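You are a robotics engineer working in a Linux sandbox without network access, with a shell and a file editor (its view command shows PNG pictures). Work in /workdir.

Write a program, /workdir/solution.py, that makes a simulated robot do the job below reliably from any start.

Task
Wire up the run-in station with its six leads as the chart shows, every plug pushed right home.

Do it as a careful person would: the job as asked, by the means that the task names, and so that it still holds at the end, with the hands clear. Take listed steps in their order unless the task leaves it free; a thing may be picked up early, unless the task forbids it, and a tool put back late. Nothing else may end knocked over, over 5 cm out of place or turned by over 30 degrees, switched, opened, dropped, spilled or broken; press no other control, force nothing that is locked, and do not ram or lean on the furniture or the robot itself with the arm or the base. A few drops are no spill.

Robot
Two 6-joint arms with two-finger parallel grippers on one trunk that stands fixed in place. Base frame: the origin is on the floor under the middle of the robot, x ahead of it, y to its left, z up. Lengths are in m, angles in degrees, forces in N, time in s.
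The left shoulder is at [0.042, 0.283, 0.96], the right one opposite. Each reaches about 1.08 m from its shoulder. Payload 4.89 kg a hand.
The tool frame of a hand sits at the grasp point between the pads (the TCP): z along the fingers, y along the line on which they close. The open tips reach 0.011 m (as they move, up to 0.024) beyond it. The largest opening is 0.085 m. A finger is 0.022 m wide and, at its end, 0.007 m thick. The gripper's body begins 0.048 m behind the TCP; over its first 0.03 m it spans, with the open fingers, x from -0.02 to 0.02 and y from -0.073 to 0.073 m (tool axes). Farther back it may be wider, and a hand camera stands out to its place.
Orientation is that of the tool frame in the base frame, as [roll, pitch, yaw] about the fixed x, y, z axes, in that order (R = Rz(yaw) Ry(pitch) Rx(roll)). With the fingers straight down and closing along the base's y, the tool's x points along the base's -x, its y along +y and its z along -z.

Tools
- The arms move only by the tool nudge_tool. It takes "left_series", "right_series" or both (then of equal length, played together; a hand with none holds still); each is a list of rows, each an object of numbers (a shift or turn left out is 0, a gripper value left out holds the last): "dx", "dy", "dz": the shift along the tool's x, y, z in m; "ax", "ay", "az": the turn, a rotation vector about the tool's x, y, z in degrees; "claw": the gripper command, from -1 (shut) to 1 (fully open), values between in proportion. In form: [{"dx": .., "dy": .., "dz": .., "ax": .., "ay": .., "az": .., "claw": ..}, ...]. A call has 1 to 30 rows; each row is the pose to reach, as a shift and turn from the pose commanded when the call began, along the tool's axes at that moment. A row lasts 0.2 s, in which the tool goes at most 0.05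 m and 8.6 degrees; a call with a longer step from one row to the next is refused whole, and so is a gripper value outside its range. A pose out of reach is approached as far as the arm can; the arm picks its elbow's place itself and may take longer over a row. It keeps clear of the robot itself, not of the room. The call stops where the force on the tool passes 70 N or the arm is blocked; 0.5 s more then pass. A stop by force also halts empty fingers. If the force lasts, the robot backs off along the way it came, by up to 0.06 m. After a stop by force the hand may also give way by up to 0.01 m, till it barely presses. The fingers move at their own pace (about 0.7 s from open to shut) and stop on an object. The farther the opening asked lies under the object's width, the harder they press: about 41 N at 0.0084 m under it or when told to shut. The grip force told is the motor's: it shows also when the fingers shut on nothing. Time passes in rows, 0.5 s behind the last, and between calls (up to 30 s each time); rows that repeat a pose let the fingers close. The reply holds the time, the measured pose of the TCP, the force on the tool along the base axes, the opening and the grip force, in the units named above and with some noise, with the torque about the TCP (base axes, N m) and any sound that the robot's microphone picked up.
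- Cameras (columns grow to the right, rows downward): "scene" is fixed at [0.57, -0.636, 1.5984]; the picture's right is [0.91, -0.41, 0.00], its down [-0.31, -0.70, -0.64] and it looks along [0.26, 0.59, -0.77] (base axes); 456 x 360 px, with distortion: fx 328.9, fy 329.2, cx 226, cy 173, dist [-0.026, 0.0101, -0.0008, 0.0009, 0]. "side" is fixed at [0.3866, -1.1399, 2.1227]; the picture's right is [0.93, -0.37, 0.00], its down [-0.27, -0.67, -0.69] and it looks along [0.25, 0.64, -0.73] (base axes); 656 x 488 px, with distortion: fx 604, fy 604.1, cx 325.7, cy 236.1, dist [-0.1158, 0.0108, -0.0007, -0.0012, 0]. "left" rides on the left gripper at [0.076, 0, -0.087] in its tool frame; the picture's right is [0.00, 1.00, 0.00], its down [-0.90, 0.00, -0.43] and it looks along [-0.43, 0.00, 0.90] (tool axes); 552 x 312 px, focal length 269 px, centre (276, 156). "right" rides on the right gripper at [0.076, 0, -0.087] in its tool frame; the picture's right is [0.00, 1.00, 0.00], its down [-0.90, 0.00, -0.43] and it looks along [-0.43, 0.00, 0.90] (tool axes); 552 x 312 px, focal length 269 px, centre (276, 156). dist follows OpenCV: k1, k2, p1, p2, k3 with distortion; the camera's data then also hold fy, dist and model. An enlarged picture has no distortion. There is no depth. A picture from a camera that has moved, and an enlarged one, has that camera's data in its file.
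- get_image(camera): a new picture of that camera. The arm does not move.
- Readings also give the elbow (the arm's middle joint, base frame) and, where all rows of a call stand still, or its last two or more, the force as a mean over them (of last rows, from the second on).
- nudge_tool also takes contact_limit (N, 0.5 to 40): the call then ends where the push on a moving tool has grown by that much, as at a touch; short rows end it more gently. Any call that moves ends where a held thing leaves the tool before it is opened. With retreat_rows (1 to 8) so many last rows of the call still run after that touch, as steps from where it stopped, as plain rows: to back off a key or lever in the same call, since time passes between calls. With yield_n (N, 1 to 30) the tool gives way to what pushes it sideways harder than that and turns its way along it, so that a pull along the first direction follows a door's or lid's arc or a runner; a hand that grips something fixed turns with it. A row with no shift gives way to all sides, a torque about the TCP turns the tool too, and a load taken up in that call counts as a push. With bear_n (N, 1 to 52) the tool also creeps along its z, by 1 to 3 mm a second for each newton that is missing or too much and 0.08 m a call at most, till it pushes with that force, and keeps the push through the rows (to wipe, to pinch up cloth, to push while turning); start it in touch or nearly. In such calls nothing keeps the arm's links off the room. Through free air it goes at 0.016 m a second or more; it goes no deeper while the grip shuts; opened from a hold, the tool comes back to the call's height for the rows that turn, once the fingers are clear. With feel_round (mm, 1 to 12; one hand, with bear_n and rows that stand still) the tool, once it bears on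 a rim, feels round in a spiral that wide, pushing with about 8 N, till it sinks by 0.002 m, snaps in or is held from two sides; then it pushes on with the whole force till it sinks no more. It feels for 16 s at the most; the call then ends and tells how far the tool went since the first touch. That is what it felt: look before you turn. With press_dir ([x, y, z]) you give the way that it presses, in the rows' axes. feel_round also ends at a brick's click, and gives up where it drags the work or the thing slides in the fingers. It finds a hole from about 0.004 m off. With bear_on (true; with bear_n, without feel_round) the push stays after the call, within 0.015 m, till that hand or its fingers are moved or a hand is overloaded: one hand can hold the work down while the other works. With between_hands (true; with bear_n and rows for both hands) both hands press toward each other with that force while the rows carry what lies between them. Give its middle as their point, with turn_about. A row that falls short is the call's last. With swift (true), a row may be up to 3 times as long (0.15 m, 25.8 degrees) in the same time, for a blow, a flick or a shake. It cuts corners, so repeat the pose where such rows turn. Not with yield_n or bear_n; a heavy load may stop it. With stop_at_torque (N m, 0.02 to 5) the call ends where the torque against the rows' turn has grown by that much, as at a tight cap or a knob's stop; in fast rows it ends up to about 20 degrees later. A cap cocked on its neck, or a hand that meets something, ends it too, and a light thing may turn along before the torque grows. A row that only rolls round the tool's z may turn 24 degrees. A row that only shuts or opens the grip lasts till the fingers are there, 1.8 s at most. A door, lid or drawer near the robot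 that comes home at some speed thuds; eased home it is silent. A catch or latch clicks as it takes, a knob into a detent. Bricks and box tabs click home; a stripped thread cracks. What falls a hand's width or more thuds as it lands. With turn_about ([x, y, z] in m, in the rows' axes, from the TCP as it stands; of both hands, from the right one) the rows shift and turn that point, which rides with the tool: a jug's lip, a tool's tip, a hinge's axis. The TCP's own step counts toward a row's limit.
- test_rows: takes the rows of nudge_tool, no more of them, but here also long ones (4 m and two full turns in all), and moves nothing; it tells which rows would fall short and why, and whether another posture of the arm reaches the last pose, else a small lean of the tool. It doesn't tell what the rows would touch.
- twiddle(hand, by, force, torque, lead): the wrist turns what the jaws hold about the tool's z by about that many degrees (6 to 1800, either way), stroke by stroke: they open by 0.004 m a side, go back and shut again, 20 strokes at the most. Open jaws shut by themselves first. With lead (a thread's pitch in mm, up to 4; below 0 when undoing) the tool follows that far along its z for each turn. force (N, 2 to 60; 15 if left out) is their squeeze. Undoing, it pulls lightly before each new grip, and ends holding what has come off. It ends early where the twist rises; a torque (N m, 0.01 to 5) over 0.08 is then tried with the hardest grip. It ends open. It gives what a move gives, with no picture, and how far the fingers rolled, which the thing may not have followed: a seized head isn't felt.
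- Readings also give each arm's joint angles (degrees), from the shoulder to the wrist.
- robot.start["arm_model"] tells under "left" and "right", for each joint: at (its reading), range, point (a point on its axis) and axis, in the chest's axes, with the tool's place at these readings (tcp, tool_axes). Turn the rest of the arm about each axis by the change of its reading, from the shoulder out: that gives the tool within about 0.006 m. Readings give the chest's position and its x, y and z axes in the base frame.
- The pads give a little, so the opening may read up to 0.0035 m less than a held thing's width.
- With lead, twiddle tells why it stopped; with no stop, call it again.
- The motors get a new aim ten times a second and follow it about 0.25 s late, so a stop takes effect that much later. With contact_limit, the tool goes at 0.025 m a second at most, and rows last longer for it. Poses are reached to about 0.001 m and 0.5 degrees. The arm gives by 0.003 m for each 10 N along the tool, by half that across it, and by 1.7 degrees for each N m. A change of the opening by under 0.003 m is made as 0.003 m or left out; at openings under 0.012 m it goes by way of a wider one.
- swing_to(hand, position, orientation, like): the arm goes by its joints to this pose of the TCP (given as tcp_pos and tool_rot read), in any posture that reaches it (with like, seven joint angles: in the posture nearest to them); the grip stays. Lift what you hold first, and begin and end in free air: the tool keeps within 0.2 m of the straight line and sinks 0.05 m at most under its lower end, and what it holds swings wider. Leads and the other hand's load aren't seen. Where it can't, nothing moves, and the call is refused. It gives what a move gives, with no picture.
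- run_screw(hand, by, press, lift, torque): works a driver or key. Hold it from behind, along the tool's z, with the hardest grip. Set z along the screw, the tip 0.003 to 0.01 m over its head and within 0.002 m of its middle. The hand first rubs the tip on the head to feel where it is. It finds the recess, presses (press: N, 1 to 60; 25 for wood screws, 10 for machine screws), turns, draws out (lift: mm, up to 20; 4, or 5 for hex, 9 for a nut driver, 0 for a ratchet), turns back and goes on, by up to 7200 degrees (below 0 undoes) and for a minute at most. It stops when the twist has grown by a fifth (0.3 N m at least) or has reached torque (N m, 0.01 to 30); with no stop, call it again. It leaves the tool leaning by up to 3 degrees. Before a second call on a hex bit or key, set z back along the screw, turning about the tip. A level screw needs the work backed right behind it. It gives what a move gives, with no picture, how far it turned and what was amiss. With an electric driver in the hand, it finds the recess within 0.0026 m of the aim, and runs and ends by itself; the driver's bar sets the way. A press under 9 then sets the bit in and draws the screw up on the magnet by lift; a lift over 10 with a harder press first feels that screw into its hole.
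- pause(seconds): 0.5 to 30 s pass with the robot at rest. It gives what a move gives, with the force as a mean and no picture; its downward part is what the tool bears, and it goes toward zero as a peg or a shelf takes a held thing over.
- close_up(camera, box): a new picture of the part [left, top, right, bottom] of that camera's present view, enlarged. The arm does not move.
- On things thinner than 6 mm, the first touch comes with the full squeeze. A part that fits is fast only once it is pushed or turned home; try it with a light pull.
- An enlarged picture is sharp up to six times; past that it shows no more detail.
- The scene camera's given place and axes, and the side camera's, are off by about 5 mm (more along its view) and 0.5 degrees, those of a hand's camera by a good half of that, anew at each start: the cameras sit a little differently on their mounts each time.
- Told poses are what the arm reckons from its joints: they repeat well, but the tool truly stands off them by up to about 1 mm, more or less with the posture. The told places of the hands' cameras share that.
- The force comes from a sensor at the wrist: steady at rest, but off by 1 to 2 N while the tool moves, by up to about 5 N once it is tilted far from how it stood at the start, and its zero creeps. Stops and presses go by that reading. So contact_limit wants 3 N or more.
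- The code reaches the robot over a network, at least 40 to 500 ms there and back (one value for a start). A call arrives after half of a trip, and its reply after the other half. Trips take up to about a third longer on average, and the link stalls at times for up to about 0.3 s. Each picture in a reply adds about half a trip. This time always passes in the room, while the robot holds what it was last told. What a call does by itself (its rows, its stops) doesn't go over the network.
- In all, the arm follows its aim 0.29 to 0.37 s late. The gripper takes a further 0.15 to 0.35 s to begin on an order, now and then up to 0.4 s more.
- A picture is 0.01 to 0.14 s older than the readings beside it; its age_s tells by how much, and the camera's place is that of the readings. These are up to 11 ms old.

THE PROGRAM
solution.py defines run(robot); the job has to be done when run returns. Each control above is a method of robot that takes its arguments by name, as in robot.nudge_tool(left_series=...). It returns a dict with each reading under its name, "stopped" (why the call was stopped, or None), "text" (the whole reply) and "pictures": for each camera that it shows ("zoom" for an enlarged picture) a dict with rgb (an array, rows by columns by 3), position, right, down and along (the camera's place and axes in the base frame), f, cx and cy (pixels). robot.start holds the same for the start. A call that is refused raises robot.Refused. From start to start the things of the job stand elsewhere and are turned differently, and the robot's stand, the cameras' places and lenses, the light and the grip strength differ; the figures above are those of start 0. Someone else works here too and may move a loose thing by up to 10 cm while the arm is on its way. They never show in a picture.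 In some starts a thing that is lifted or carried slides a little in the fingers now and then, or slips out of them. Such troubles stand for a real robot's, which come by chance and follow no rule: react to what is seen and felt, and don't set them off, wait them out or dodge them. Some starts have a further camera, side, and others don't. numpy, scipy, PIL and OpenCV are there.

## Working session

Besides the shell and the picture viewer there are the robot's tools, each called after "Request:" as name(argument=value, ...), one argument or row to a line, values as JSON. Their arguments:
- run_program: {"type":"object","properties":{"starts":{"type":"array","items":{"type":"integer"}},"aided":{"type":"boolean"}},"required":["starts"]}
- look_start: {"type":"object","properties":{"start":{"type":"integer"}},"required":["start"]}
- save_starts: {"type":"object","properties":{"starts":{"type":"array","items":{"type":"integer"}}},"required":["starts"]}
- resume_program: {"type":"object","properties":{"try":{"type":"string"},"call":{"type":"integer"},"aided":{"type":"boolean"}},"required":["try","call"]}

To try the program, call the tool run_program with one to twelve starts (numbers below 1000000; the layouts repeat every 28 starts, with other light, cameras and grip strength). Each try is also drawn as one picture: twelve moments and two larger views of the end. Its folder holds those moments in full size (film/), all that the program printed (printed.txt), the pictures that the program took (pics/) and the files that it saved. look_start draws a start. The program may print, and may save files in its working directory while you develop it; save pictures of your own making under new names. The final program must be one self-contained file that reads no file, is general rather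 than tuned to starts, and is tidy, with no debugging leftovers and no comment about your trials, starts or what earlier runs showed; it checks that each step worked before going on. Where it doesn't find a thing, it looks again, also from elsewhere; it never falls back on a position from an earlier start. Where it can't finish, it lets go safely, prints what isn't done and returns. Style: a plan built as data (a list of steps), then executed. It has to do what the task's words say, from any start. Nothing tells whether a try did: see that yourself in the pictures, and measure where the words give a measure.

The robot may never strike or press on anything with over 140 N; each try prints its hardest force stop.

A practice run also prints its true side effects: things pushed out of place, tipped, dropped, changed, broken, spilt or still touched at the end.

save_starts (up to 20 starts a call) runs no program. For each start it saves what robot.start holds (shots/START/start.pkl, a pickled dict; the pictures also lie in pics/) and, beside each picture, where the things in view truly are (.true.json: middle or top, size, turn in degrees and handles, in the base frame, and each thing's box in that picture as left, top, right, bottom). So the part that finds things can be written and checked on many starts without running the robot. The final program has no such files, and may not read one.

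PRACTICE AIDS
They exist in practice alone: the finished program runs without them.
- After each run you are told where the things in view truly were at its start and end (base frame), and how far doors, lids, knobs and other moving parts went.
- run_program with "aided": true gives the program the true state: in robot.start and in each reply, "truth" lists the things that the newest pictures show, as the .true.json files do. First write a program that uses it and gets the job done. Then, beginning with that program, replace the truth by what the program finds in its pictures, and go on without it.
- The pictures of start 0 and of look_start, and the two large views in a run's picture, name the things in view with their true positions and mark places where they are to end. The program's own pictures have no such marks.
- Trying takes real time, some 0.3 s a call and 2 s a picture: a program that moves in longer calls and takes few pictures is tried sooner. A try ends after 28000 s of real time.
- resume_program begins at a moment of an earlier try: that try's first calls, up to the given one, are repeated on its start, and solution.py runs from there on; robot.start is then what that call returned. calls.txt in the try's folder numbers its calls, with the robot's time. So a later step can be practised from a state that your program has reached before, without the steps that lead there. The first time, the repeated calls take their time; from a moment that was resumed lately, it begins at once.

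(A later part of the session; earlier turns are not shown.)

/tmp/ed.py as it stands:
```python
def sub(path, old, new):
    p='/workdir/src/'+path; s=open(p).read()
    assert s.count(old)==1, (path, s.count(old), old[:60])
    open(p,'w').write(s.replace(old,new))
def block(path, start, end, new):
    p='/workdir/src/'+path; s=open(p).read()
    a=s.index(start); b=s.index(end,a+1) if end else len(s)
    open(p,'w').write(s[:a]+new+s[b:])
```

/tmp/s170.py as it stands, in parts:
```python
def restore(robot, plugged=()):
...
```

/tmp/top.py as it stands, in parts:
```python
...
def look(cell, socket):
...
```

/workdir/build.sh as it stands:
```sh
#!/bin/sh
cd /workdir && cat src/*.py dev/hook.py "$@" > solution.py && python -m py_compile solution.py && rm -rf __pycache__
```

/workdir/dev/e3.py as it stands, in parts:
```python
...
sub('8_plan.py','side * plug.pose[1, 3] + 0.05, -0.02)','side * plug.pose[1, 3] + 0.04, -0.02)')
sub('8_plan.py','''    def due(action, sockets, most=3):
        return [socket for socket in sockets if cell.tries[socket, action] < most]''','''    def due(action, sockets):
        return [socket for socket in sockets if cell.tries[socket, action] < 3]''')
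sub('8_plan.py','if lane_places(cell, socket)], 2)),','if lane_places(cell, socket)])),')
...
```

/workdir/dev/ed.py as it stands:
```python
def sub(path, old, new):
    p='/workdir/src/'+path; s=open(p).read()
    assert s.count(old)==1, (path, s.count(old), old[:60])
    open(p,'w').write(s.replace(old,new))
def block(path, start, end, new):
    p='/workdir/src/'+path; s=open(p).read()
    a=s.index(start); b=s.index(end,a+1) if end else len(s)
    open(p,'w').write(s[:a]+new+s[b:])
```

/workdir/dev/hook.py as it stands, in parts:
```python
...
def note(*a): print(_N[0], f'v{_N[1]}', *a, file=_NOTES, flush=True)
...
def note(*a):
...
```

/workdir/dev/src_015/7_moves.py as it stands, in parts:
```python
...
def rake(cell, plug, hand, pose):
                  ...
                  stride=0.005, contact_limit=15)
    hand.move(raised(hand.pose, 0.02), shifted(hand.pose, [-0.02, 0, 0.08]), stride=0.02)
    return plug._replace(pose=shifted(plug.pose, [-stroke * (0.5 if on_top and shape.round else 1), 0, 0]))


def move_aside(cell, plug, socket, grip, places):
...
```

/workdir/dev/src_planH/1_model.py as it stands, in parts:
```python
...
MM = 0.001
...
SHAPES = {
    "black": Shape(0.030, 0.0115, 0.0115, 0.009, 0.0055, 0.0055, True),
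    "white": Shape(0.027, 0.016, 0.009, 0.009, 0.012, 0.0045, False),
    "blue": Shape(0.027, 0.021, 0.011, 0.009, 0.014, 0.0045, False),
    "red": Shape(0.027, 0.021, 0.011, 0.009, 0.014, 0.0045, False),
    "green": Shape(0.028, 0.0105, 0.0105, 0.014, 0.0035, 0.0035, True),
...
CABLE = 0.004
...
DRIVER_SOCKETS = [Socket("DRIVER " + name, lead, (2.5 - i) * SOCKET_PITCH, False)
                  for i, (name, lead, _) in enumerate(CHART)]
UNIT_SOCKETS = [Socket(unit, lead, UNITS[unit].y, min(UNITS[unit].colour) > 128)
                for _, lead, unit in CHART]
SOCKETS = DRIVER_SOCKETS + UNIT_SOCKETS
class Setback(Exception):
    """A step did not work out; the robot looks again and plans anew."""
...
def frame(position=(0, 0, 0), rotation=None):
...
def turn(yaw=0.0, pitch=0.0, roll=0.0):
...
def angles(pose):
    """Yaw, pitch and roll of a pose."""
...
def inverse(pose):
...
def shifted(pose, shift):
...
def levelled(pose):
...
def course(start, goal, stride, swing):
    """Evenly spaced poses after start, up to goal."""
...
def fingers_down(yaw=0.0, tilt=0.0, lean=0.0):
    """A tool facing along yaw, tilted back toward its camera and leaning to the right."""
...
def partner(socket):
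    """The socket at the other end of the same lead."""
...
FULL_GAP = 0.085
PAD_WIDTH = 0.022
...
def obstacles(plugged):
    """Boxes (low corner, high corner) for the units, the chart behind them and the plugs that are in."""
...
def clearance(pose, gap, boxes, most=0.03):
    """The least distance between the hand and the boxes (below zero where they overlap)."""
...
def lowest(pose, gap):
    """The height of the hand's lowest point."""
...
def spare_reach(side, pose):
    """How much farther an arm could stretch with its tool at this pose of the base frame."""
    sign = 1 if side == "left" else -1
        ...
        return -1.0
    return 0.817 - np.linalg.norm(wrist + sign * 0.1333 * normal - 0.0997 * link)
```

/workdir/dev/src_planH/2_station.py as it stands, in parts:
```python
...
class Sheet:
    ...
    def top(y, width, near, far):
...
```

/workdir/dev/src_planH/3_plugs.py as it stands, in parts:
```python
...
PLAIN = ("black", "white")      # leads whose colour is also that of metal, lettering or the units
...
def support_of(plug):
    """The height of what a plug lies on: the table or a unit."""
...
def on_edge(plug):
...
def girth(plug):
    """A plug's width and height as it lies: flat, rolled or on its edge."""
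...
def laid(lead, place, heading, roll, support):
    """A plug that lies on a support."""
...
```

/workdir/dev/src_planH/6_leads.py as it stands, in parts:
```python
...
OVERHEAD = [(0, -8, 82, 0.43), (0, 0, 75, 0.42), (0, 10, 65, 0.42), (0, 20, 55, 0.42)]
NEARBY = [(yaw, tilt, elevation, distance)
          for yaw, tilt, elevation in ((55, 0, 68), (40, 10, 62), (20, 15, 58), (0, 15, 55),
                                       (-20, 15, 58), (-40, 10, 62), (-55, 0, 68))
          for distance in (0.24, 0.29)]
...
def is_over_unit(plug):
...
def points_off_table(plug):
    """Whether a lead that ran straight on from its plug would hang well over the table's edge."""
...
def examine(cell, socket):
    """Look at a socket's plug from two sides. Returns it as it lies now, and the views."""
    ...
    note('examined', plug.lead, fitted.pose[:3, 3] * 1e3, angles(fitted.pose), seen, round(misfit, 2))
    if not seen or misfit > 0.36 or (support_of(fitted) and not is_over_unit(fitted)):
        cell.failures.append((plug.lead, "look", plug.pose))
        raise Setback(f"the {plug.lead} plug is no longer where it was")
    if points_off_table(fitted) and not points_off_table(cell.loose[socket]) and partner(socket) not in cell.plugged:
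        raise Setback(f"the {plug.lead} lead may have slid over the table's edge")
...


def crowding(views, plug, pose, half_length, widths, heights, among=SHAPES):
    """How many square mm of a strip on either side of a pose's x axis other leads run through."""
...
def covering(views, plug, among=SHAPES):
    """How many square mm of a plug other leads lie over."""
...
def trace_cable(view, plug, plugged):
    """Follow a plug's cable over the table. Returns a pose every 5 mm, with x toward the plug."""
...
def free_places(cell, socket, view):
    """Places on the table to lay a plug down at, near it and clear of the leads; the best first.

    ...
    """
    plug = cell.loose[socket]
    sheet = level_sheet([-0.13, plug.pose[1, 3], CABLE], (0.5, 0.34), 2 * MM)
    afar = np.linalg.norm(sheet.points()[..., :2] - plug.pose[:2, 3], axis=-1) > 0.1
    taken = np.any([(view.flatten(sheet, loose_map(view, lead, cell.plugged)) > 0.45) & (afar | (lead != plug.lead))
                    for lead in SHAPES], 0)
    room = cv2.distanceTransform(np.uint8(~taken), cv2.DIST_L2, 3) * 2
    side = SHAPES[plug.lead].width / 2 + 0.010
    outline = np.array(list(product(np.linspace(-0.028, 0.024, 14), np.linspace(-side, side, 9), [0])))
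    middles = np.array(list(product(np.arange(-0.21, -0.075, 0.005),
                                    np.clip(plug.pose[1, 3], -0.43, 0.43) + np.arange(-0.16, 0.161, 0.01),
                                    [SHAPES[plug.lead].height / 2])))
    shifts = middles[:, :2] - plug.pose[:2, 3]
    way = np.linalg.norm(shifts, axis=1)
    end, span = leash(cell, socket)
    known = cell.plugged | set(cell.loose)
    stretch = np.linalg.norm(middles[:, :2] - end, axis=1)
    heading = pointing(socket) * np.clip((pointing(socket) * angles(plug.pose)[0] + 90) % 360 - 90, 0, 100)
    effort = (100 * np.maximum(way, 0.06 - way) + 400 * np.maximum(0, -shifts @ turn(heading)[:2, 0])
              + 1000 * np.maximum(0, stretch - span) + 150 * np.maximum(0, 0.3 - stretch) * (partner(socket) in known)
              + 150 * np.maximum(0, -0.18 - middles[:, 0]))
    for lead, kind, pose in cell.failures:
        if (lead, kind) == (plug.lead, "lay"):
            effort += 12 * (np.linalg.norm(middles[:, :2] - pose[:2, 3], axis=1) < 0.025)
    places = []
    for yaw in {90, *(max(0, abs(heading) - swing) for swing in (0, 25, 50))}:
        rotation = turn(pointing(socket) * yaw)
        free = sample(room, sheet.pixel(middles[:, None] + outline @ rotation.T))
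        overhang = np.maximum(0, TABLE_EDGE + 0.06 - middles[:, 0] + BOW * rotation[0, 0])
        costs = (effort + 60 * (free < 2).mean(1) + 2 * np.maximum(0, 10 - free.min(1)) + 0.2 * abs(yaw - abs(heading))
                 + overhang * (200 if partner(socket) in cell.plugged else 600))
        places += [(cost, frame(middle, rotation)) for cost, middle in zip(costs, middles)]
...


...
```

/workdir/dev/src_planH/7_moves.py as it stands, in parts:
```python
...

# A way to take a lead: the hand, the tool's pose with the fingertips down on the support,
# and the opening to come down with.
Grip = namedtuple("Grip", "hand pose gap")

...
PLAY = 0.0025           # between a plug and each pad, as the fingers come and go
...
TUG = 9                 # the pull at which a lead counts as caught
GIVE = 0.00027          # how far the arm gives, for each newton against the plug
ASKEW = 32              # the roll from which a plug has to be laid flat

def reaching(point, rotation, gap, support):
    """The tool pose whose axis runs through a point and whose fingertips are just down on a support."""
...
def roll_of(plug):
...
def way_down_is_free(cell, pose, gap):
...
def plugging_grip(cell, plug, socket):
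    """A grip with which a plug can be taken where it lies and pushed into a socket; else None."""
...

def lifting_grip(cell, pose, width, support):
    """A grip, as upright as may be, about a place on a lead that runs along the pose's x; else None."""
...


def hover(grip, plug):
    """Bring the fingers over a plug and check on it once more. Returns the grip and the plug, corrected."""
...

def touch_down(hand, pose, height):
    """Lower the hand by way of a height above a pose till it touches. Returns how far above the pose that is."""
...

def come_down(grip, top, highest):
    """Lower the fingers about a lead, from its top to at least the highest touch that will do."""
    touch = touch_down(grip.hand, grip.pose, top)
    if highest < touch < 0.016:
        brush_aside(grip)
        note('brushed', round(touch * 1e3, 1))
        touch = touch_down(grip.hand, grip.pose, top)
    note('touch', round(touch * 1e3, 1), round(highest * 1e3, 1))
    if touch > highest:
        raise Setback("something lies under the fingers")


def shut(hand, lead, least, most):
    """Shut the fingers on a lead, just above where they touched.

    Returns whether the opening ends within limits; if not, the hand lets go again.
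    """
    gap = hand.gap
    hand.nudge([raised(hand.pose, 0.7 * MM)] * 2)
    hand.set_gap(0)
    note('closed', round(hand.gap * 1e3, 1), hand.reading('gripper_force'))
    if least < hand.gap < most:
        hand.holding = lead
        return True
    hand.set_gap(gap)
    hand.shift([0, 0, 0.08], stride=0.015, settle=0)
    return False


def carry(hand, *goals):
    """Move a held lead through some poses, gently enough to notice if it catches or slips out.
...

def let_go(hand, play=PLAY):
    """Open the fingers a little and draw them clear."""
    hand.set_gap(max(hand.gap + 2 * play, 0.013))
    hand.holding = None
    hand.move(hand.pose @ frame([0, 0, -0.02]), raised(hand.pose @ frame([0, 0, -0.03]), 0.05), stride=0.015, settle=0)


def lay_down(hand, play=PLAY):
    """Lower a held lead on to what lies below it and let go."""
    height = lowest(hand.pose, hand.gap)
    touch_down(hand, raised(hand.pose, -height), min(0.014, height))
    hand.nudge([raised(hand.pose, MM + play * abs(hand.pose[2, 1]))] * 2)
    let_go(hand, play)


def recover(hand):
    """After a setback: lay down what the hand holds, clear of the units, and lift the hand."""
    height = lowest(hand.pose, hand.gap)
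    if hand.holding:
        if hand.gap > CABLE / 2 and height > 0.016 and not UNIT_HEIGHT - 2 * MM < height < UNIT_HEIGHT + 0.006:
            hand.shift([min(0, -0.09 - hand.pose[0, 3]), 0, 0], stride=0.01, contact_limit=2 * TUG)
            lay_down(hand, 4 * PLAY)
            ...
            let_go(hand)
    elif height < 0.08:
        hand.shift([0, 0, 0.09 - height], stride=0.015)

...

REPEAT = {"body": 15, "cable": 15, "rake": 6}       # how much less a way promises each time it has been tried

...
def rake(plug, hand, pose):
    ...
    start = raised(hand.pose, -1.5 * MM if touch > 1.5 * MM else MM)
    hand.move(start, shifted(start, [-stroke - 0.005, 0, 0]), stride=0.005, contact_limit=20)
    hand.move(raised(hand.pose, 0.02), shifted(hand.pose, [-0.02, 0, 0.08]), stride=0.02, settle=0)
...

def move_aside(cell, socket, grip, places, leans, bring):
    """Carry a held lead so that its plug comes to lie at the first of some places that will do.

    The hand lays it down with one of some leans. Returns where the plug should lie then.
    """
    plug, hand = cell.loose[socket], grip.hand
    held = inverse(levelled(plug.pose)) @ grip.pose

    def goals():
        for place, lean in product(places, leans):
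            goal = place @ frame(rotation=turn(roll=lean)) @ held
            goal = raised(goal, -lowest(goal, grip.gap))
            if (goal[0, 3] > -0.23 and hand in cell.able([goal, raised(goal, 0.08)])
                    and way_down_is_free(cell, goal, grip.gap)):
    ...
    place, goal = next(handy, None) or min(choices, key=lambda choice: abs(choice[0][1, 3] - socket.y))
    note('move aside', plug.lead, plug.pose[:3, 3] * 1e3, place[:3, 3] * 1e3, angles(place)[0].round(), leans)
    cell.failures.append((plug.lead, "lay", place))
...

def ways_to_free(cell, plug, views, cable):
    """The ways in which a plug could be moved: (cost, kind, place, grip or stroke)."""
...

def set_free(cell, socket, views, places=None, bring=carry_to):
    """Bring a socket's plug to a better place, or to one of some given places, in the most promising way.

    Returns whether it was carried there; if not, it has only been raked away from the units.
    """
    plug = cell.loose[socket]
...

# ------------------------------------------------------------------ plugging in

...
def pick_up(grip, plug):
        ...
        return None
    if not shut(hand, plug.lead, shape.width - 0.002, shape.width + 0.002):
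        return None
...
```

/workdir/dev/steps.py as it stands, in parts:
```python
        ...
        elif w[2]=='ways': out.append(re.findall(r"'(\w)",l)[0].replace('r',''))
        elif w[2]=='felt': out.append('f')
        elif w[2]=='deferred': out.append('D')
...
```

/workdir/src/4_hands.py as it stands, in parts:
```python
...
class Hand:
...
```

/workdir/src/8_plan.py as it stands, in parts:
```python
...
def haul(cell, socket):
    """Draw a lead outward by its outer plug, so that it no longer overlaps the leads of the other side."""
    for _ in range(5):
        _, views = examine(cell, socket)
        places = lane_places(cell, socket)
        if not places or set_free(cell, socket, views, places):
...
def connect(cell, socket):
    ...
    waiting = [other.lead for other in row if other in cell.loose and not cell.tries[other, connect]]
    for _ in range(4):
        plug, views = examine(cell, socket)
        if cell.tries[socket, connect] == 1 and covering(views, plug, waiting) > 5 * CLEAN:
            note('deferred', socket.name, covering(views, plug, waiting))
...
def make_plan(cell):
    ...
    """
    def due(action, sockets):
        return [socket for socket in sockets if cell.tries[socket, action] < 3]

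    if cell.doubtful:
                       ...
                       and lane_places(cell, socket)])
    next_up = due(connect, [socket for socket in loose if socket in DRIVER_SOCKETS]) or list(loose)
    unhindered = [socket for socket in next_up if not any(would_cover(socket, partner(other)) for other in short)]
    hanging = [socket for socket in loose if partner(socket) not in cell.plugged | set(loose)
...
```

```bash
cd /workdir/dev; sed -i "s|p='/workdir/src/'+path;|p='/workdir/src/'+path+('' if path.endswith('.py') else '.py');|" ed.py; python - <<'E'
from ed import *
sub('1_model','''    """How much farther an arm could stretch with its tool at this pose of the base frame."""''','''    """How much farther an arm could stretch or fold with its tool at this pose of the base frame."""''')
sub('1_model','''    return 0.817 - np.linalg.norm(wrist + sign * 0.1333 * normal - 0.0997 * link)''','''    stretch = np.linalg.norm(wrist + sign * 0.1333 * normal - 0.0997 * link)
    return min(0.817 - stretch, stretch - 0.2)''')

sub('7_moves','''# A way to take a lead: the hand, the tool's pose with the fingertips down on the support,
# and the opening to come down with.
Grip = namedtuple("Grip", "hand pose gap")''','''# A way to take a lead: the hand, the tool's pose with the fingertips down on the support,
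# the opening to come down with, and the roll to give the plug before it is laid down.
Grip = namedtuple("Grip", "hand pose gap roll", defaults=[0.0])''')
block('7_moves','def lifting_grip(','def hover(','''def lifting_grip(cell, pose, width, support, roll=0.0):
    """A grip, as upright as may be, about a place on a lead that runs along the pose's x; else None.

    To roll the lead, the hand starts leaning the other way by a third of the roll.
    """
    gap = max(width + 2 * PLAY, 0.015)
    yaw = (angles(pose)[0] + 90) % 180 - 90
    lean = pose[:3, :3] @ turn(roll=-roll / 3) @ pose[:3, :3].T
    for tilt, about in product((0,) if roll else (0, 10, 20), (0, 180)):
        tool = reaching(pose[:3, 3], lean @ fingers_down(yaw + about, tilt), gap, support)
        hands = cell.able([tool, raised(tool, 0.08)])
        if hands and way_down_is_free(cell, tool, gap):
            return Grip(hands[0], tool, gap, roll)
    return None


''')
block('7_moves','def come_down(','def carry(','''def come_down(grip, top, highest):
    """Lower the fingers about a lead, from its top. Returns whether they got down to the highest touch that will do."""
    touch, before = touch_down(grip.hand, grip.pose, top), 0.02
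    while highest < touch < before - 2 * MM:
        brush_aside(grip)
        note('brushed', round(touch * 1e3, 1))
        touch, before = touch_down(grip.hand, grip.pose, top), touch
    note('touch', round(touch * 1e3, 1), round(highest * 1e3, 1))
    if touch > highest:
        grip.hand.move(raised(grip.pose, 0.08), stride=0.02, settle=0)
    return touch <= highest


def shut(hand, lead, least, most):
    """Shut the fingers on a lead, just above where they touched; a leaning hand follows its lower finger down.

    Returns whether the opening ends within limits; if not, the hand lets go again.
    """
    gap = hand.gap
    hand.nudge([raised(hand.pose, 0.7 * MM - (gap - least) / 2 * abs(hand.pose[2, 1]))] * 2)
    hand.set_gap(0)
    note('closed', round(hand.gap * 1e3, 1), hand.reading('gripper_force'))
    if least < hand.gap < most:
        hand.holding = lead
        return True
    let_go(hand, (gap - hand.gap) / 2)
    return False


''')
block('7_moves','def let_go(','def recover(','''def let_go(hand, play=PLAY):
    """Open the fingers a little, a leaning hand rising as its lower finger sinks, and draw them clear."""
    gap = max(hand.gap + 2 * play, 0.013)
    hand.nudge([raised(hand.pose, (gap - hand.gap) / 2 * abs(hand.pose[2, 1]))] * 4, gap=gap)
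    hand.holding = None
    hand.move(hand.pose @ frame([0, 0, -0.02]), raised(hand.pose @ frame([0, 0, -0.03]), 0.05), stride=0.015, settle=0)


def lay_down(hand, play=PLAY):
    """Lower a held lead on to what lies below it and let go."""
    height = lowest(hand.pose, hand.gap)
    touch_down(hand, raised(hand.pose, -height), min(0.014, height))
    hand.nudge([raised(hand.pose, 0.7 * MM)] * 2)
    let_go(hand, play)


''')
sub('7_moves','REPEAT = {"body": 15, "cable": 15, "rake": 6} ','REPEAT = {"body": 15, "relief": 8, "cable": 15, "rake": 6} ')
sub('7_moves','stride=0.005, contact_limit=20)','stride=0.003, contact_limit=20)')
sub('7_moves','''def move_aside(cell, socket, grip, places, leans, bring):
    """Carry a held lead so that its plug comes to lie at the first of some places that will do.

    The hand lays it down with one of some leans. Returns where the plug should lie then.
    """
    plug, hand = cell.loose[socket], grip.hand
    held = inverse(levelled(plug.pose)) @ grip.pose

    def goals():
        for place, lean in product(places, leans):
            goal = place @ frame(rotation=turn(roll=lean)) @ held
            goal = raised(goal, -lowest(goal, grip.gap))
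''','''def move_aside(cell, socket, grip, places, bring):
    """Carry a held lead so that its plug comes to lie at the first of some places that will do.

    Returns where the plug should lie then.
    """
    plug, hand = cell.loose[socket], grip.hand
    held = frame(rotation=turn(roll=grip.roll)) @ inverse(levelled(plug.pose)) @ grip.pose

    def goals():
        for place in places:
            goal = raised(place @ held, -lowest(place @ held, grip.gap))
''')
sub('7_moves',"angles(place)[0].round(), leans)","angles(place)[0].round(), 'roll', round(grip.roll))")
sub('7_moves','''def set_free(cell, socket, views, places=None, bring=carry_to):
    """Bring a socket's plug to a better place, or to one of some given places, in the most promising way.

    Returns whether it was carried there; if not, it has only been raked away from the units.
    """''','''def ways_to_flatten(cell, plug, views, tries):
    """The ways in which a plug that lies askew could be rolled flat by its round relief, as for ways_to_free.

    The shorter way round comes first, and if the cable turns the plug back, the other one.
    """
    askew, ways = roll_of(plug), []
    pose = levelled(plug.pose) @ frame([-(SHAPES[plug.lead].length + PAD_WIDTH) / 2 - 1.5 * MM, 0, 0])
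    for index, roll in enumerate((-askew, np.sign(askew) * 180 - askew)):
        grip = lifting_grip(cell, pose, 0.008, support_of(plug), np.clip(roll, -84, 84))
        if grip:
            beside = crowding(views[:2], plug, pose, 0.013, (0, grip.gap / 2 + 0.010), [0.002, 0.01, 0.02])
            ways.append((-45 + beside + covering(views[:2], plug) + 10 * ((index + tries) % 2), "relief", pose, grip))
    return ways


def take_hold(plug, kind, grip):
    """Shut the fingers on a plug's body, relief or cable. Returns whether they hold just that."""
    shape = SHAPES[plug.lead]
    if kind != "body":
        grip.hand.travel(raised(grip.pose, 0.08), gap=grip.gap, settle=0)
        grip.hand.move(raised(grip.pose, 0.03), stride=0.02, settle=0)
        limits = (0.0005, CABLE + 0.002) if kind == "cable" else (0.005, 0.009)
        return come_down(grip, 0.011, 0.002) and shut(grip.hand, plug.lead, *limits)
    height = girth(plug)[1] if abs(roll_of(plug)) > 20 else shape.height
    middle = max(plug.pose[2, 3] - support_of(plug) - 1.5 * MM, height / 2)
    sheer = not shape.round and not 20 < abs(roll_of(plug)) < 70
    return (come_down(grip, middle + height / 2 + 0.007, middle + (height / 2 - 0.003) * sheer)
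            and shut(grip.hand, plug.lead, shape.height - 0.003, shape.width + 0.0028))


def set_free(cell, socket, views, places=None, bring=carry_to):
    """Bring a socket's plug to a better place, or to one of some given places, in the most promising way.

    Returns whether it was carried there; if not, it has been raked away from the units, or the fingers got no hold.
    """''')
block('7_moves','''    plug = cell.loose[socket]
    shape, support = SHAPES[plug.lead], support_of(plug)
    overhead''','# ------------------------------------------------------------------ plugging in','''    plug = cell.loose[socket]
    overhead = cell.look([-0.12, np.clip(plug.pose[1, 3], -0.45, 0.45), 0], OVERHEAD, 1.4)
    if overhead is None:
        raise Setback(f"the {plug.lead} plug is out of sight")
    cable = trace_cable(overhead, plug, cell.plugged) if support_of(plug) == 0 else []
    ways = ways_to_free(cell, plug, views + [overhead], cable)
    if not places and abs(roll_of(plug)) > ASKEW:
        ways += ways_to_flatten(cell, plug, views, cell.tries[socket, "relief"])
    ways = [(cost + REPEAT[kind] * cell.tries[socket, kind] + 25 * cell.tried(plug.lead, kind, place, 0.008),
             kind, place, way) for cost, kind, place, way in ways]
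    if not ways:
        cell.failures.append((plug.lead, "look", plug.pose))
        raise Setback(f"the {plug.lead} plug cannot be got at")
    note('ways', [(round(w[0]), w[1].replace('relief', 'neck')) for w in sorted(ways, key=lambda w: w[0])[:5]])
    _, kind, place, way = min(ways, key=lambda way: way[0])
    cell.tries[socket, kind] += kind == "rake" or not places
    cell.failures.append((plug.lead, kind, place))
    if kind == "rake":
        cell.loose[socket] = rake(plug, *way)
        return False
    if kind == "body":
        way, cell.loose[socket] = hover(way, plug)
    if not take_hold(cell.loose[socket], kind, way):
        note('nohold')
        return False
    cell.loose[socket] = move_aside(cell, socket, way, places or free_places(cell, socket, overhead), bring)
    return True


''')
sub('7_moves','shape.width - 0.002, shape.width + 0.002):','shape.width - MM, shape.width + 0.002):')

# phantoms on the units, hysteresis at the edge
sub('6_leads','''    if not seen or misfit > 0.36 or (support_of(fitted) and not is_over_unit(fitted)):''','''    lettering = support_of(fitted) and plug.lead in PLAIN and (misfit > 0.25 or on_edge(fitted))
    if not seen or misfit > 0.36 or lettering or (support_of(fitted) and not is_over_unit(fitted)):''')
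sub('6_leads','''    if points_off_table(fitted) and not points_off_table(cell.loose[socket]) and partner(socket) not in cell.plugged:''','''    swung = fitted.pose[:3, 0] @ cell.loose[socket].pose[:3, 0] < 0.9
    if swung and points_off_table(fitted) and partner(socket) not in cell.plugged:''')
E
sed -i "s/elif w\[2\]=='felt'/elif w[2]=='nohold': out.append('x')\n        elif w[2]=='felt'/" steps.py
grep -h "examined" ../runs/0[12]*/notes.txt | awk '{gsub(/[\[\]]/," "); if ($7>60) print $4,$5,$6,$7,$10,$12}' | sort | awk '{print}' | head -50; python ov.py '026_start174:[0,1,3,5,6,-1]'; grep "survey white" ../runs/026_start174/notes.txt
```

```text
black 16.6 237.6 65.8 -0.1 0.27
black 35.7 -255.5 76.8 -0. 0.15
black 40.7 -255.8 76. 0. 0.18
black 41.4 -256.1 66.4 0. 0.12
black 43. -303.1 68.8 -0. 0.15
black 43.5 -255.9 66. 0. 0.12
black 43.7 -255.8 75. 0. 0.24
black 44.5 -303.8 70.8 -0. 0.24
black 45.8 -256.2 72.1 0. 0.29
black 47.3 -303.4 71. -0. 0.25
black 47.3 -303.4 71.4 0.1 0.21
black 47.6 -256.3 67.7 -0. 0.13
green -18. -406.1 71.9 0. 0.16
green 44.2 -279.3 65.9 0.4 0.32
green 46.4 -280.6 65.2 0.1 0.37
green 46.8 -278.8 63.8 -0.6 0.39
green 47.2 -279.5 64.9 -1.1 0.38
green 47.8 -279.4 64.5 -0.5 0.38
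green 49.5 -283.3 69.9 0.1 0.29
green 50.8 -279.4 67.2 0.3 0.3
green 51. -280.4 67.2 0.3 0.31
green 51.8 -279.6 69.6 0.3 0.27
green 52.7 -280.2 69.1 0.1 0.28
green 53.1 -13.4 71.9 0. 0.13
green 53.1 -17.7 72.8 0. 0.13
green 53.7 -17.5 71.4 -0. 0.14
green 54. -17.4 71.2 -0. 0.12
green 54.4 -18.3 71.4 0. 0.11
red 49. 277.4 73.3 2.2 0.14
red 50. 277.4 73.2 -2. 0.11
red 51. 278. 70.7 -2.6 0.07
white 45.7 -88.3 74.3 -28.9 0.16
white 45.8 -88.3 74.4 -32.2 0.17
white 66.6 -15.2 74.8 -42.4 0.31
white 66.7 -15.2 74.4 -43.3 0.31
white 66.8 -15.1 74.9 -43.4 0.32
white 67. -15. 73.9 -41.8 0.3
white 67. -15.2 73. -41. 0.31
white 67.3 16.5 73.1 44.5 0.27
white 67.5 16.7 73.7 50.2 0.34
white 67.8 -10. 72.5 91.1 0.36
white 67.9 -13.5 72.9 -40.1 0.31
white 68. -10. 72.2 91.2 0.36
white 68.2 16.8 72.3 51.1 0.32
white 68.4 15.8 72.6 89.4 0.26
white 68.5 15.8 72.4 89.5 0.27
39 v19 survey white [[-184, 278, 4, 82], [-94, -226, 4, -97]]
188 v55 survey white [[-133, 577, 4, 90], [68, -18, 70, -97]]
231 v71 survey white [[-133, 577, 4, 90], [-132, 56, 8, -97]]
283 v92 survey white [[-132, 576, 4, 90], [68, -16, 70, -97]]
326 v108 survey white [[-133, 577, 4, 90], [69, -17, 70, -97]]
369 v124 survey white [[-133, 577, 4, 90], [69, -17, 70, -97]]
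436 v145 survey white [[-132, 576, 4, 90], [68, -18, 70, -97]]
483 v163 survey white [[-132, 576, 4, 90], [68, -16, 70, -97]]
621 v197 survey white [[-132, 576, 4, 90], [68, -14, 70, -97]]
708 v221 survey white [[-134, 474, 4, 90], [69, -17, 70, -97]]
737 v229 survey white [[-134, 474, 4, 90], [-136, -58, 4, -90]]
766 v237 survey white [[-134, 474, 4, 90], [-136, -58, 4, -90]]
795 v245 survey white [[-134, 474, 4, 90], [-136, -58, 4, -90]]
958 v280 survey white [[-135, 475, 4, 90], [-143, -47, 8, -105]]
1145 v318 survey white [[-140, -52, 4, -112]]
```

View /workdir/view/m.png

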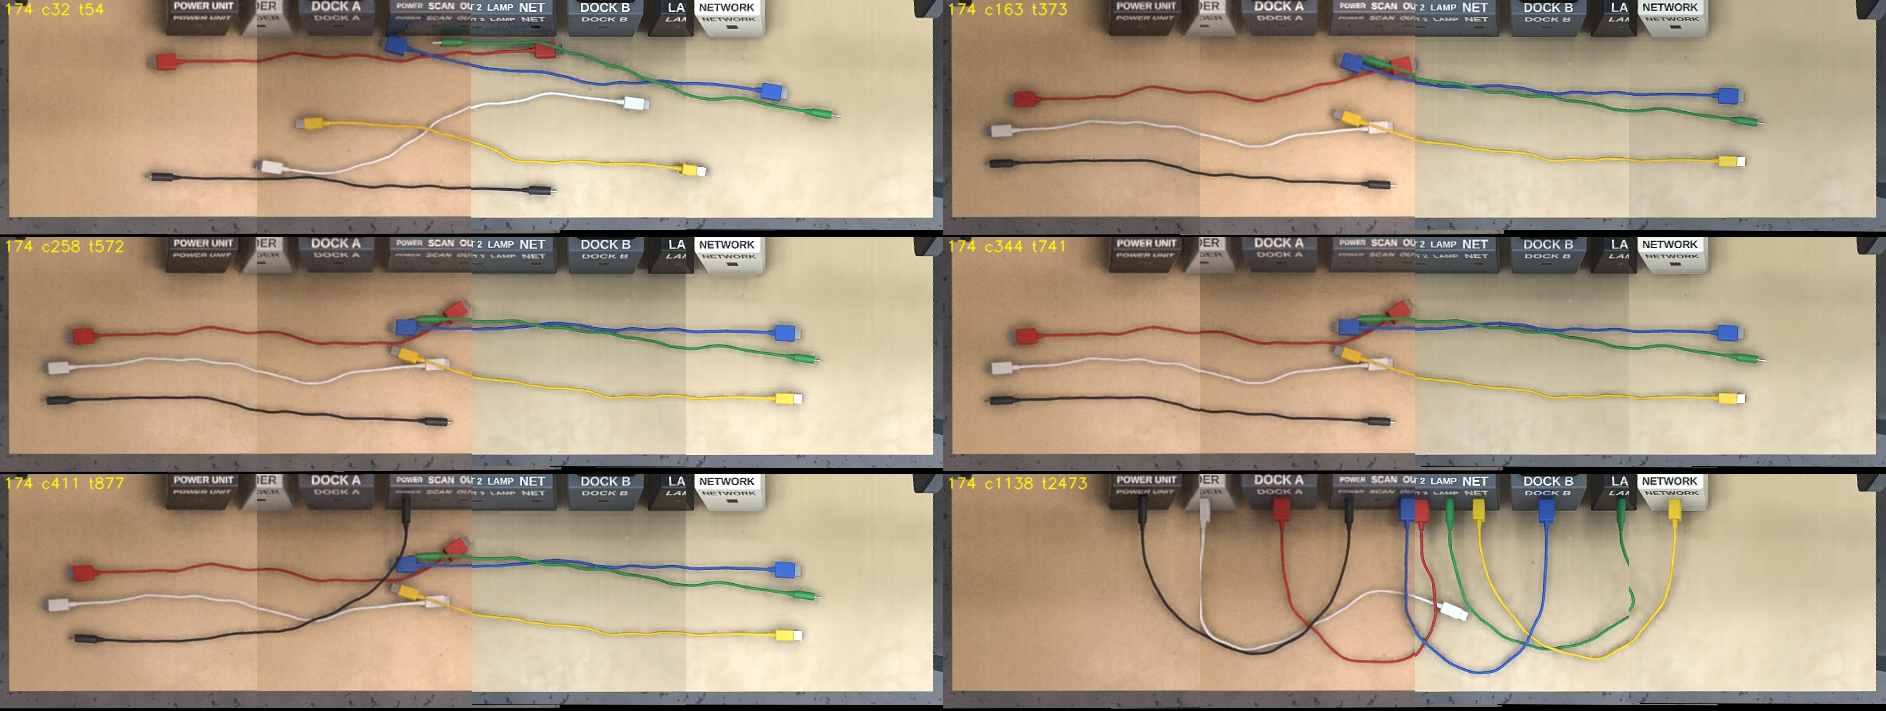

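```bash
cd /workdir/dev; python - <<'E'
from ed import *
sub('7_moves','''    elif height < 0.08:
        hand.shift([0, 0, 0.09 - height], stride=0.015)''','''    if not hand.parked:
        hand.shift([0, 0, max(0, 0.25 - hand.pose[2, 3])], stride=0.02, contact_limit=2 * TUG)''')
sub('7_moves','''    height = lowest(hand.pose, hand.gap)
    if hand.holding:
        if hand.gap''','''    if hand.holding:
        height = lowest(hand.pose, hand.gap)
        if hand.gap''')
sub('7_moves','stride=0.02, contact_limit=2 * TUG)\n\n\n# ---','stride=0.02)\n\n\n# ---')
sub('8_plan','''    def due(action, sockets):
        return [socket for socket in sockets if cell.tries[socket, action] < 3]
''','''    def due(action, sockets, most=3):
        return [socket for socket in sockets if cell.tries[socket, action] < most]
''')
sub('8_plan','''    next_up = due(connect, [socket for socket in loose if socket in DRIVER_SOCKETS]) or list(loose)
''','''    first_ends = [socket for socket in loose if socket in DRIVER_SOCKETS]
    second_ends = [socket for socket in loose if socket in UNIT_SOCKETS and partner(socket) in cell.plugged]
    next_up = due(connect, first_ends) or due(connect, first_ends + second_ends, 6) or list(loose)
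''')
sub('8_plan','''    for _ in range(4):
        plug, views = examine(cell, socket)
        if cell.tries''','''    for _ in range(5):
        plug, views = examine(cell, socket)
        if cell.tries''')
E
cd ..; cat > /tmp/e1.py <<'E'
def run(robot):
    cell = restore(robot, ("DRIVER POWER", "DRIVER SCAN", "DRIVER OUT 2"))
    cell.both[0].parked = True; hand = cell.hands[0]
    socket = DRIVER_SOCKETS[5]; cell.wing = -1; far = partner(socket)
    cell.loose[socket] = laid('yellow', (-0.160, -0.044), 98, 90, 0)
    cell.loose[far] = laid('yellow', (-0.145, -0.577), -90, 90, 0)
    for s in (socket, far):
        cell.tries[s, connect] = 2
        print(attempt(connect, cell, s))
    hand.travel(frame([-0.1305, -0.0819, 0.12], turn(-76.6) @ fingers_down()), gap=0.013)
    goal = frame([-0.1373, -0.1121, 0.12], turn(-89.9, 0.3, 54.7) @ fingers_down())
    hand.move(goal); hand.move(raised(goal, -0.03)); hand.set_gap(FULL_GAP)
    recover(hand); print(hand.pose[:3, 3])
    print(attempt(cell.look, [-0.125, -0.109, 0.006], NEARBY, 2))
E
./build.sh /tmp/s170.py /tmp/e1.py
```

```text
(no output)
```

Request:
resume_program(
  try="026_start170",
  call=423,
)

```text
start 170: the program crashed; ended at 989 s after 39 calls; force stops 0; side effects: none; picture: runs/030_start170/film.png
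truly, at the start (base frame, m): black station lead middle [0.571, -0.418, 0.743]; black lead plug middle [0.772, -0.246, 0.746], turned -52.0 degrees; black lead plug middle [0.366, -0.585, 0.746], turned 126.0 degrees; white station lead middle [0.684, -0.324, 0.743]; white lead plug middle [0.903, -0.175, 0.744], turned -56.0 degrees; white lead plug middle [0.454, -0.454, 0.744], turned 116.0 degrees; blue station lead middle [0.527, -0.641, 0.743]; blue lead plug middle [0.71, -0.45, 0.745], turned -49.0 degrees; blue lead plug middle [0.332, -0.821, 0.745], turned 131.0 degrees; red station lead middle [0.62, -0.464, 0.743]; red lead plug middle [0.823, -0.293, 0.745], turned -50.0 degrees; red lead plug middle [0.418, -0.636, 0.745], turned 130.0 degrees; green station lead middle [0.444, -0.684, 0.743]; green lead plug middle [0.653, -0.518, 0.746], turned -55.0 degrees; green lead plug middle [0.243, -0.861, 0.745], turned 129.0 degrees; yellow station lead middle [0.54, -0.493, 0.743]
truly, at the end (base frame, m): black station lead middle [0.717, -0.261, 0.749]; black lead plug middle [0.873, -0.056, 0.746], turned -42.0 degrees; black lead plug middle [0.685, -0.48, 0.774], turned -135.0 degrees; white station lead middle [0.712, -0.288, 0.751]; white lead plug middle [0.892, -0.101, 0.744], turned -49.0 degrees; white lead plug middle [0.659, -0.507, 0.774], turned -135.0 degrees; blue station lead middle [0.356, -0.693, 0.744]; blue lead plug middle [0.448, -0.453, 0.745], turned -15.0 degrees; blue lead plug middle [0.179, -0.878, 0.745], turned 123.0 degrees; red station lead middle [0.676, -0.35, 0.748]; red lead plug middle [0.87, -0.177, 0.745], turned -55.0 degrees; red lead plug middle [0.605, -0.561, 0.774], turned -135.0 degrees; green station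 lead middle [0.317, -0.707, 0.744]; green lead plug middle [0.516, -0.535, 0.746], turned 148.0 degrees; green lead plug middle [0.083, -0.834, 0.746], turned -63.0 degrees; yellow station lead middle [0.372, -0.623, 0.744]
False
False
Traceback (most recent call last):
  File "solution.py", line 1999, in run
    hand.travel(frame([-0.1305, -0.0819, 0.12], turn(-76.6) @ fingers_down()), gap=0.013)
    ~~~~~~~~~~~^^^^^^^^^^^^^^^^^^^^^^^^^^^^^^^^^^^^^^^^^^^^^^^^^^^^^^^^^^^^^^^^^^^^^^^^^^
  File "solution.py", line 816, in travel
    stopped = self.move(*self.way_to(goal, max(self.gap, gap or 0)), gap=gap, **options)
                         ~~~~~~~~~~~^^^^^^^^^^^^^^^^^^^^^^^^^^^^^^^
  File "solution.py", line 811, in way_to
    raise Setback(f"there is no free way for the {self.side} hand")
<run_path>.Setback: there is no free way for the right hand
```

```bash
cd /workdir; cut -c1-150 runs/030*/notes.txt | grep -v -E "pressed|entered|socket|seated"
```

```text
4 v2 examined yellow [-160.7  -42.8    7.1] [96.  -1.7 88.6] True 0.14
4 v2 crowding 96.75 0.0 -0.3
6 v3 ways [(3, 'body'), (5, 'body'), (7, 'body'), (12, 'body'), (15, 'body')]
9 v4 hover yellow [-0.3  0.5 -0.3  0.   0.1  1.3] 0.16
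11 v4 touch 4.5 11.8
13 v4 closed 12.8 39.4
13 v4 move aside yellow [-161.   -43.1    7.6] [-130.    -3.1    6. ] 96.0 roll 0
24 v6 examined yellow [-129.7   -1.9    7.8] [96.  -0.7 89.8] True 0.1
24 v6 crowding 0.0 0.0 0.6
26 v7 ways [(-45, 'neck'), (-35, 'neck'), (17, 'body'), (17, 'body'), (22, 'body')]
30 v7 touch -0.5 2.0
32 v7 closed 7.2 39.5
32 v7 move aside yellow [-129.7   -1.9    7.8] [-165.    18.1    6. ] 96.0 roll -84
39 v7 SETBACK the yellow plug is out of sight
39 v7 SETBACK the yellow plug is out of sight
```

```bash
cd /workdir; tail -12 runs/030*/moves.txt | cut -c1-140
```

```text
28 963.0 r take_hold<set_free [-116.7  -25.5   56.8] [-84.    0.  -27.9] F [-1.3  1.  -0.6] g 14.8 0.1 stops so far: 1, the hardest at 70 N
29 964.6 r touch_down<come_down [-116.9  -25.5   39.4] [-84.    0.  -27.8] F [-1.   1.  -0.6] g 14.8 0.0 stops so far: 1, the hardest at 70 
30 967.0 r touch_down<come_down [-116.6  -26.6   27.3] [-84.    0.  -27.8] F [-1.1  1.1 -0.3] g 14.8 0.0 stops so far: 1, the hardest at 70 
31 968.1 r shut<take_hold [-116.5  -26.6   27.2] [-84.    0.  -27.8] F [-1.2  1.1  2. ] g 14.8 0.1 stops so far: 1, the hardest at 70 N
32 970.3 r set_gap<shut [-116.5  -26.5   25.9] [-84.    0.  -28.4] F [-1.3  0.8  1.4] g 7.2 39.5 stops so far: 1, the hardest at 70 N
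33 974.5 r carry<carry_to [-117.3  -26.   100.6] [-84.    0.  -28.3] F [-0.6  1.3 -1.1] g 7.2 39.2 stops so far: 1, the hardest at 70 N
34 978.1 r carry<carry_to [-180.9   -9.3   97.8] [-84.    0.1  56.3] F [ 1.1 -2.3 -1.4] g 7.2 39.5 stops so far: 1, the hardest at 70 N
35 981.5 r touch_down<lay_down [-180.6   -9.1   36.7] [-83.9   0.1  56.3] F [ 0.6 -1.9 -1. ] g 7.2 39.6 stops so far: 1, the hardest at 70 N
36 984.2 r touch_down<lay_down [-180.8   -9.3   22.3] [-83.9   0.   56.3] F [ 0.8 -1.5 -0.6] g 7.2 39.2 stops so far: 1, the hardest at 70 N
37 985.4 r lay_down<move_aside [-180.8   -9.1   23.2] [-83.9   0.   56.3] F [ 0.4 -1.3 -1.2] g 7.2 39.7 stops so far: 1, the hardest at 70 N
38 987.0 r let_go<lay_down [-181.1   -9.1   25.2] [-83.9   0.1  56.3] F [ 0.8 -1.8 -1.1] g 12.8 0.1 stops so far: 1, the hardest at 70 N
39 989.0 r let_go<lay_down [-206.   -11.4   91.7] [-83.9   0.1  56.3] F [ 0.8 -1.7 -1.3] g 12.8 0.0 stops so far: 1, the hardest at 70 N
```

```bash
cd /workdir/dev; python - <<'E'
from lib import *
exec(open('/tmp/s170.py').read())
class R: start={}
cell=restore(R,("DRIVER POWER", "DRIVER SCAN", "DRIVER OUT 2")); h=cell.hands[0]
P=frame([-.206,-.0114,.0917],turn(-83.9,0.1,56.3)@fingers_down())
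Hand.pose=property(lambda s:P)
print(h.spare(P), lowest(P,.085), clearance(P,.085,obstacles(cell.plugged)))
for z in (.12,.16,.24,.28): print(z, h.spare(shifted(P,[0,0,z-P[2,3]])))
g=aimed_at([-.165,.018,.006],*NEARBY[0]); print(h.spare(g), angles(g@inverse(frame(rotation=fingers_down()))))
for a in (.12,.24):
  Q=shifted(P,[0,0,a-P[2,3]]); print([round(h.spare(p),2) for p in course(Q,g,.015,6)])
print([round(h.spare(p),2) for p in course(P,frame(P[:3,3],fingers_down(-84)),.015,6)])
for st in NEARBY: print(st, h.route(aimed_at([-.165,.018,.006],*st),.085) is not None, end='; ')
E
```

```text
0.002328767722198949 0.043196117776050216 0.03
0.12 -0.005682821018990564
0.16 -0.010264324544271064
0.24 0.00513543703526656
0.28 0.02343009649810804
0.16901310553804372 [55.  0.  0.]
[np.float64(-0.01), np.float64(-0.02), np.float64(-0.03), np.float64(-0.04), np.float64(-0.04), np.float64(-0.04), np.float64(-0.04), np.float64(-0.04), np.float64(-0.04), np.float64(-0.03), np.float64(-0.02), np.float64(-0.01), np.float64(0.0), np.float64(0.02), np.float64(0.03), np.float64(0.05), np.float64(0.06), np.float64(0.08), np.float64(0.09), np.float64(0.11), np.float64(0.13), np.float64(0.14), np.float64(0.16), np.float64(0.17)]
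[np.float64(-0.0), np.float64(-0.01), np.float64(-0.01), np.float64(-0.02), np.float64(-0.02), np.float64(-0.02), np.float64(-0.02), np.float64(-0.01), np.float64(-0.01), np.float64(-0.0), np.float64(0.01), np.float64(0.02), np.float64(0.03), np.float64(0.04), np.float64(0.05), np.float64(0.07), np.float64(0.08), np.float64(0.09), np.float64(0.11), np.float64(0.12), np.float64(0.13), np.float64(0.15), np.float64(0.16), np.float64(0.17)]
[np.float64(-0.0), np.float64(-0.01), np.float64(-0.0), np.float64(0.01), np.float64(0.02), np.float64(0.03), np.float64(0.05), np.float64(0.07), np.float64(0.09), np.float64(0.11)]
(55, 0, 68, 0.24) False; (55, 0, 68, 0.29) False; (40, 10, 62, 0.24) False; (40, 10, 62, 0.29) False; (20, 15, 58, 0.24) False; (20, 15, 58, 0.29) False; (0, 15, 55, 0.24) False; (0, 15, 55, 0.29) False; (-20, 15, 58, 0.24) False; (-20, 15, 58, 0.29) False; (-40, 10, 62, 0.24) False; (-40, 10, 62, 0.29) False; (-55, 0, 68, 0.24) False; (-55, 0, 68, 0.29) False; 
```

```bash
cd /workdir/dev; python - <<'E'
from ed import *
sub('1_model','stretch or fold with','stretch with')
sub('1_model','''    stretch = np.linalg.norm(wrist + sign * 0.1333 * normal - 0.0997 * link)
    return min(0.817 - stretch, stretch - 0.2)''','''    return 0.817 - np.linalg.norm(wrist + sign * 0.1333 * normal - 0.0997 * link)''')
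block('7_moves','def move_aside(','def ways_to_free(','''def destination(cell, socket, grip, places):
    """The first of some places at which a plug can be laid down with a grip, and the tool's pose there; else None."""
    plug, hand = cell.loose[socket], grip.hand
    held = frame(rotation=turn(roll=grip.roll)) @ inverse(levelled(plug.pose)) @ grip.pose

    def goals():
        for place in places:
            goal = raised(place @ held, -lowest(place @ held, grip.gap))
            cramped = grip.roll and hand.spare(goal) > FOLDED
            if (goal[0, 3] > -0.23 and hand in cell.able([goal, raised(goal, 0.08)]) and not cramped
                    and way_down_is_free(cell, goal, grip.gap)):
                yield place, goal

    choices = list(islice(goals(), 150))
    handy = (choice for choice in choices if plugging_grip(cell, plug._replace(pose=choice[0]), socket))
    return next(handy, None) or min(choices, key=lambda choice: abs(choice[0][1, 3] - socket.y), default=None)


''')
sub('7_moves','''    if not take_hold(cell.loose[socket], kind, way):
        note('nohold')
        return False
    cell.loose[socket] = move_aside(cell, socket, way, places or free_places(cell, socket, overhead), bring)
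    return True
''','''    choice = destination(cell, socket, way, places or free_places(cell, socket, overhead))
    if choice is None or not take_hold(cell.loose[socket], kind, way):
        note('nohold', choice is None)
        return False
    place, goal = choice
    note('move aside', plug.lead, plug.pose[:3, 3] * 1e3, place[:3, 3] * 1e3, angles(place)[0].round(), 'roll', round(way.roll))
    cell.failures.append((plug.lead, "lay", place))
    bring(way.hand, goal)
    lay_down(way.hand)
    cell.loose[socket] = plug._replace(pose=place)
    return True
''')
sub('7_moves','''ASKEW = 32 ''','''FOLDED = 0.58           # the spare reach from which a leaning hand's wrist comes too near the trunk
ASKEW = 32 ''')
E
cd ..; ./build.sh /tmp/s170.py /tmp/e1.py
```

```text
(no output)
```

Request:
resume_program(
  try="026_start170",
  call=423,
)

```text
start 170: the program ran to its end; ended at 1153 s after 114 calls; force stops 0; side effects: none; picture: runs/031_start170/film.png
truly, at the start (base frame, m): black station lead middle [0.571, -0.418, 0.743]; black lead plug middle [0.772, -0.246, 0.746], turned -52.0 degrees; black lead plug middle [0.366, -0.585, 0.746], turned 126.0 degrees; white station lead middle [0.684, -0.324, 0.743]; white lead plug middle [0.903, -0.175, 0.744], turned -56.0 degrees; white lead plug middle [0.454, -0.454, 0.744], turned 116.0 degrees; blue station lead middle [0.527, -0.641, 0.743]; blue lead plug middle [0.71, -0.45, 0.745], turned -49.0 degrees; blue lead plug middle [0.332, -0.821, 0.745], turned 131.0 degrees; red station lead middle [0.62, -0.464, 0.743]; red lead plug middle [0.823, -0.293, 0.745], turned -50.0 degrees; red lead plug middle [0.418, -0.636, 0.745], turned 130.0 degrees; green station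 lead middle [0.444, -0.684, 0.743]; green lead plug middle [0.653, -0.518, 0.746], turned -55.0 degrees; green lead plug middle [0.243, -0.861, 0.745], turned 129.0 degrees; yellow station lead middle [0.54, -0.493, 0.743]
truly, at the end (base frame, m): black station lead middle [0.717, -0.261, 0.749]; black lead plug middle [0.873, -0.056, 0.746], turned -42.0 degrees; black lead plug middle [0.685, -0.48, 0.774], turned -135.0 degrees; white station lead middle [0.712, -0.288, 0.751]; white lead plug middle [0.892, -0.101, 0.744], turned -49.0 degrees; white lead plug middle [0.659, -0.507, 0.774], turned -135.0 degrees; blue station lead middle [0.351, -0.69, 0.744]; blue lead plug middle [0.443, -0.449, 0.746], turned -17.0 degrees; blue lead plug middle [0.179, -0.878, 0.745], turned 122.0 degrees; red station lead middle [0.676, -0.35, 0.748]; red lead plug middle [0.87, -0.177, 0.745], turned -55.0 degrees; red lead plug middle [0.605, -0.561, 0.774], turned -135.0 degrees; green station lead middle [0.317, -0.707, 0.744]; green lead plug middle [0.517, -0.535, 0.746], turned 147.0 degrees; green lead plug middle [0.083, -0.834, 0.746], turned -64.0 degrees; yellow station lead middle [0.375, -0.621, 0.756]
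True
True
[-0.1 -0.1  0.3]
True
```

```bash
cd /workdir; cut -c1-150 runs/031*/notes.txt | grep -v -E "pressed|entered|socket|seated|hover|crowding"
```

```text
4 v2 examined yellow [-160.7  -42.7    6.9] [96.  -1.9 88.2] True 0.15
6 v3 ways [(3, 'body'), (7, 'body'), (7, 'body'), (12, 'body'), (18, 'body')]
11 v4 touch 10.5 11.8
13 v4 closed 12.8 39.6
13 v4 move aside yellow [-160.7  -42.7    6.9] [-130.   -33.2    6. ] 96.0 roll 0
24 v6 examined yellow [-130.2  -31.5    7.5] [95.4 -1.  89.2] True 0.11
26 v7 ways [(-45, 'neck'), (-35, 'neck'), (17, 'body'), (17, 'body'), (22, 'body')]
30 v7 touch -0.3 2.0
32 v7 closed 7.5 39.5
32 v7 move aside yellow [-130.2  -31.5    7.5] [-165.     8.5    6. ] 95.0 roll -84
43 v9 examined yellow [-166.5    9.5    5.7] [102.8  -1.1  -4.1] True 0.14
48 v10 touch 0.3
50 v10 closed 14.8 40.1
53 v11 in hand yellow [ 0.  -0.5  0.  -0.2 -3.9  0.3] 0.11 [-5.1  0.  21.9] -10.1
67 v14 examined yellow [-149.4 -512.9    7.6] [-102.4   -0.3    0.3] True 0.11
69 v15 ways [(7, 'body'), (8, 'body'), (9, 'body'), (13, 'body'), (14, 'body')]
74 v16 touch 3.4 9.1
76 v16 closed 14.8 39.2
76 v16 move aside yellow [-149.4 -512.9    7.6] [-120. -500.    6.] -100.0 roll 0
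87 v18 examined yellow [-120.5 -503.6    6.9] [-105.4   -0.6    2.4] True 0.1
92 v19 touch 0.2
94 v19 closed 14.8 39.7
97 v20 in hand yellow [ 0.5 -0.4  0.1  0.4 -4.8 -0. ] 0.12 [-5.7 -0.  22.1] -9.8
```

```bash
cd /workdir; cat > /tmp/e2.py <<'E'
def run(robot):
    cell = restore(robot, [s.name for s in SOCKETS if s.name != "DRIVER NET"])
    cell.both[0].parked = True
    socket = DRIVER_SOCKETS[5]; cell.wing = -1
    cell.loose[socket] = laid('yellow', (-0.155, 0.033), 82, 90, 0)
    for _ in range(2):
        cell.tries[socket, connect] = 2
        if attempt(connect, cell, socket): break
        recover(cell.both[1])
    print(socket in cell.plugged)
E
./build.sh /tmp/s173.py /tmp/e2.py; awk '$1>=968 && $1<=973' runs/026_start173/moves.txt | cut -c1-80
```

```text
968 2245.8 r set_gap<let_go [-182.4   30.4   28.6] [ 89.9   0.1 -55. ] F [-0.3 -
969 2247.9 r let_go<lay_down [-206.6   30.3   95.4] [ 89.9   0.1 -54.9] F [-0.2 
970 2250.9 r travel<look [-178.5   22.8  141.9] [55.  -0.3  0. ] F [-0.2 -0.7  0
972 2255.6 r travel<look [-162.3   44.7  141.5] [-54.9  -0.3  -0.3] F [-0.1 -0.8
```

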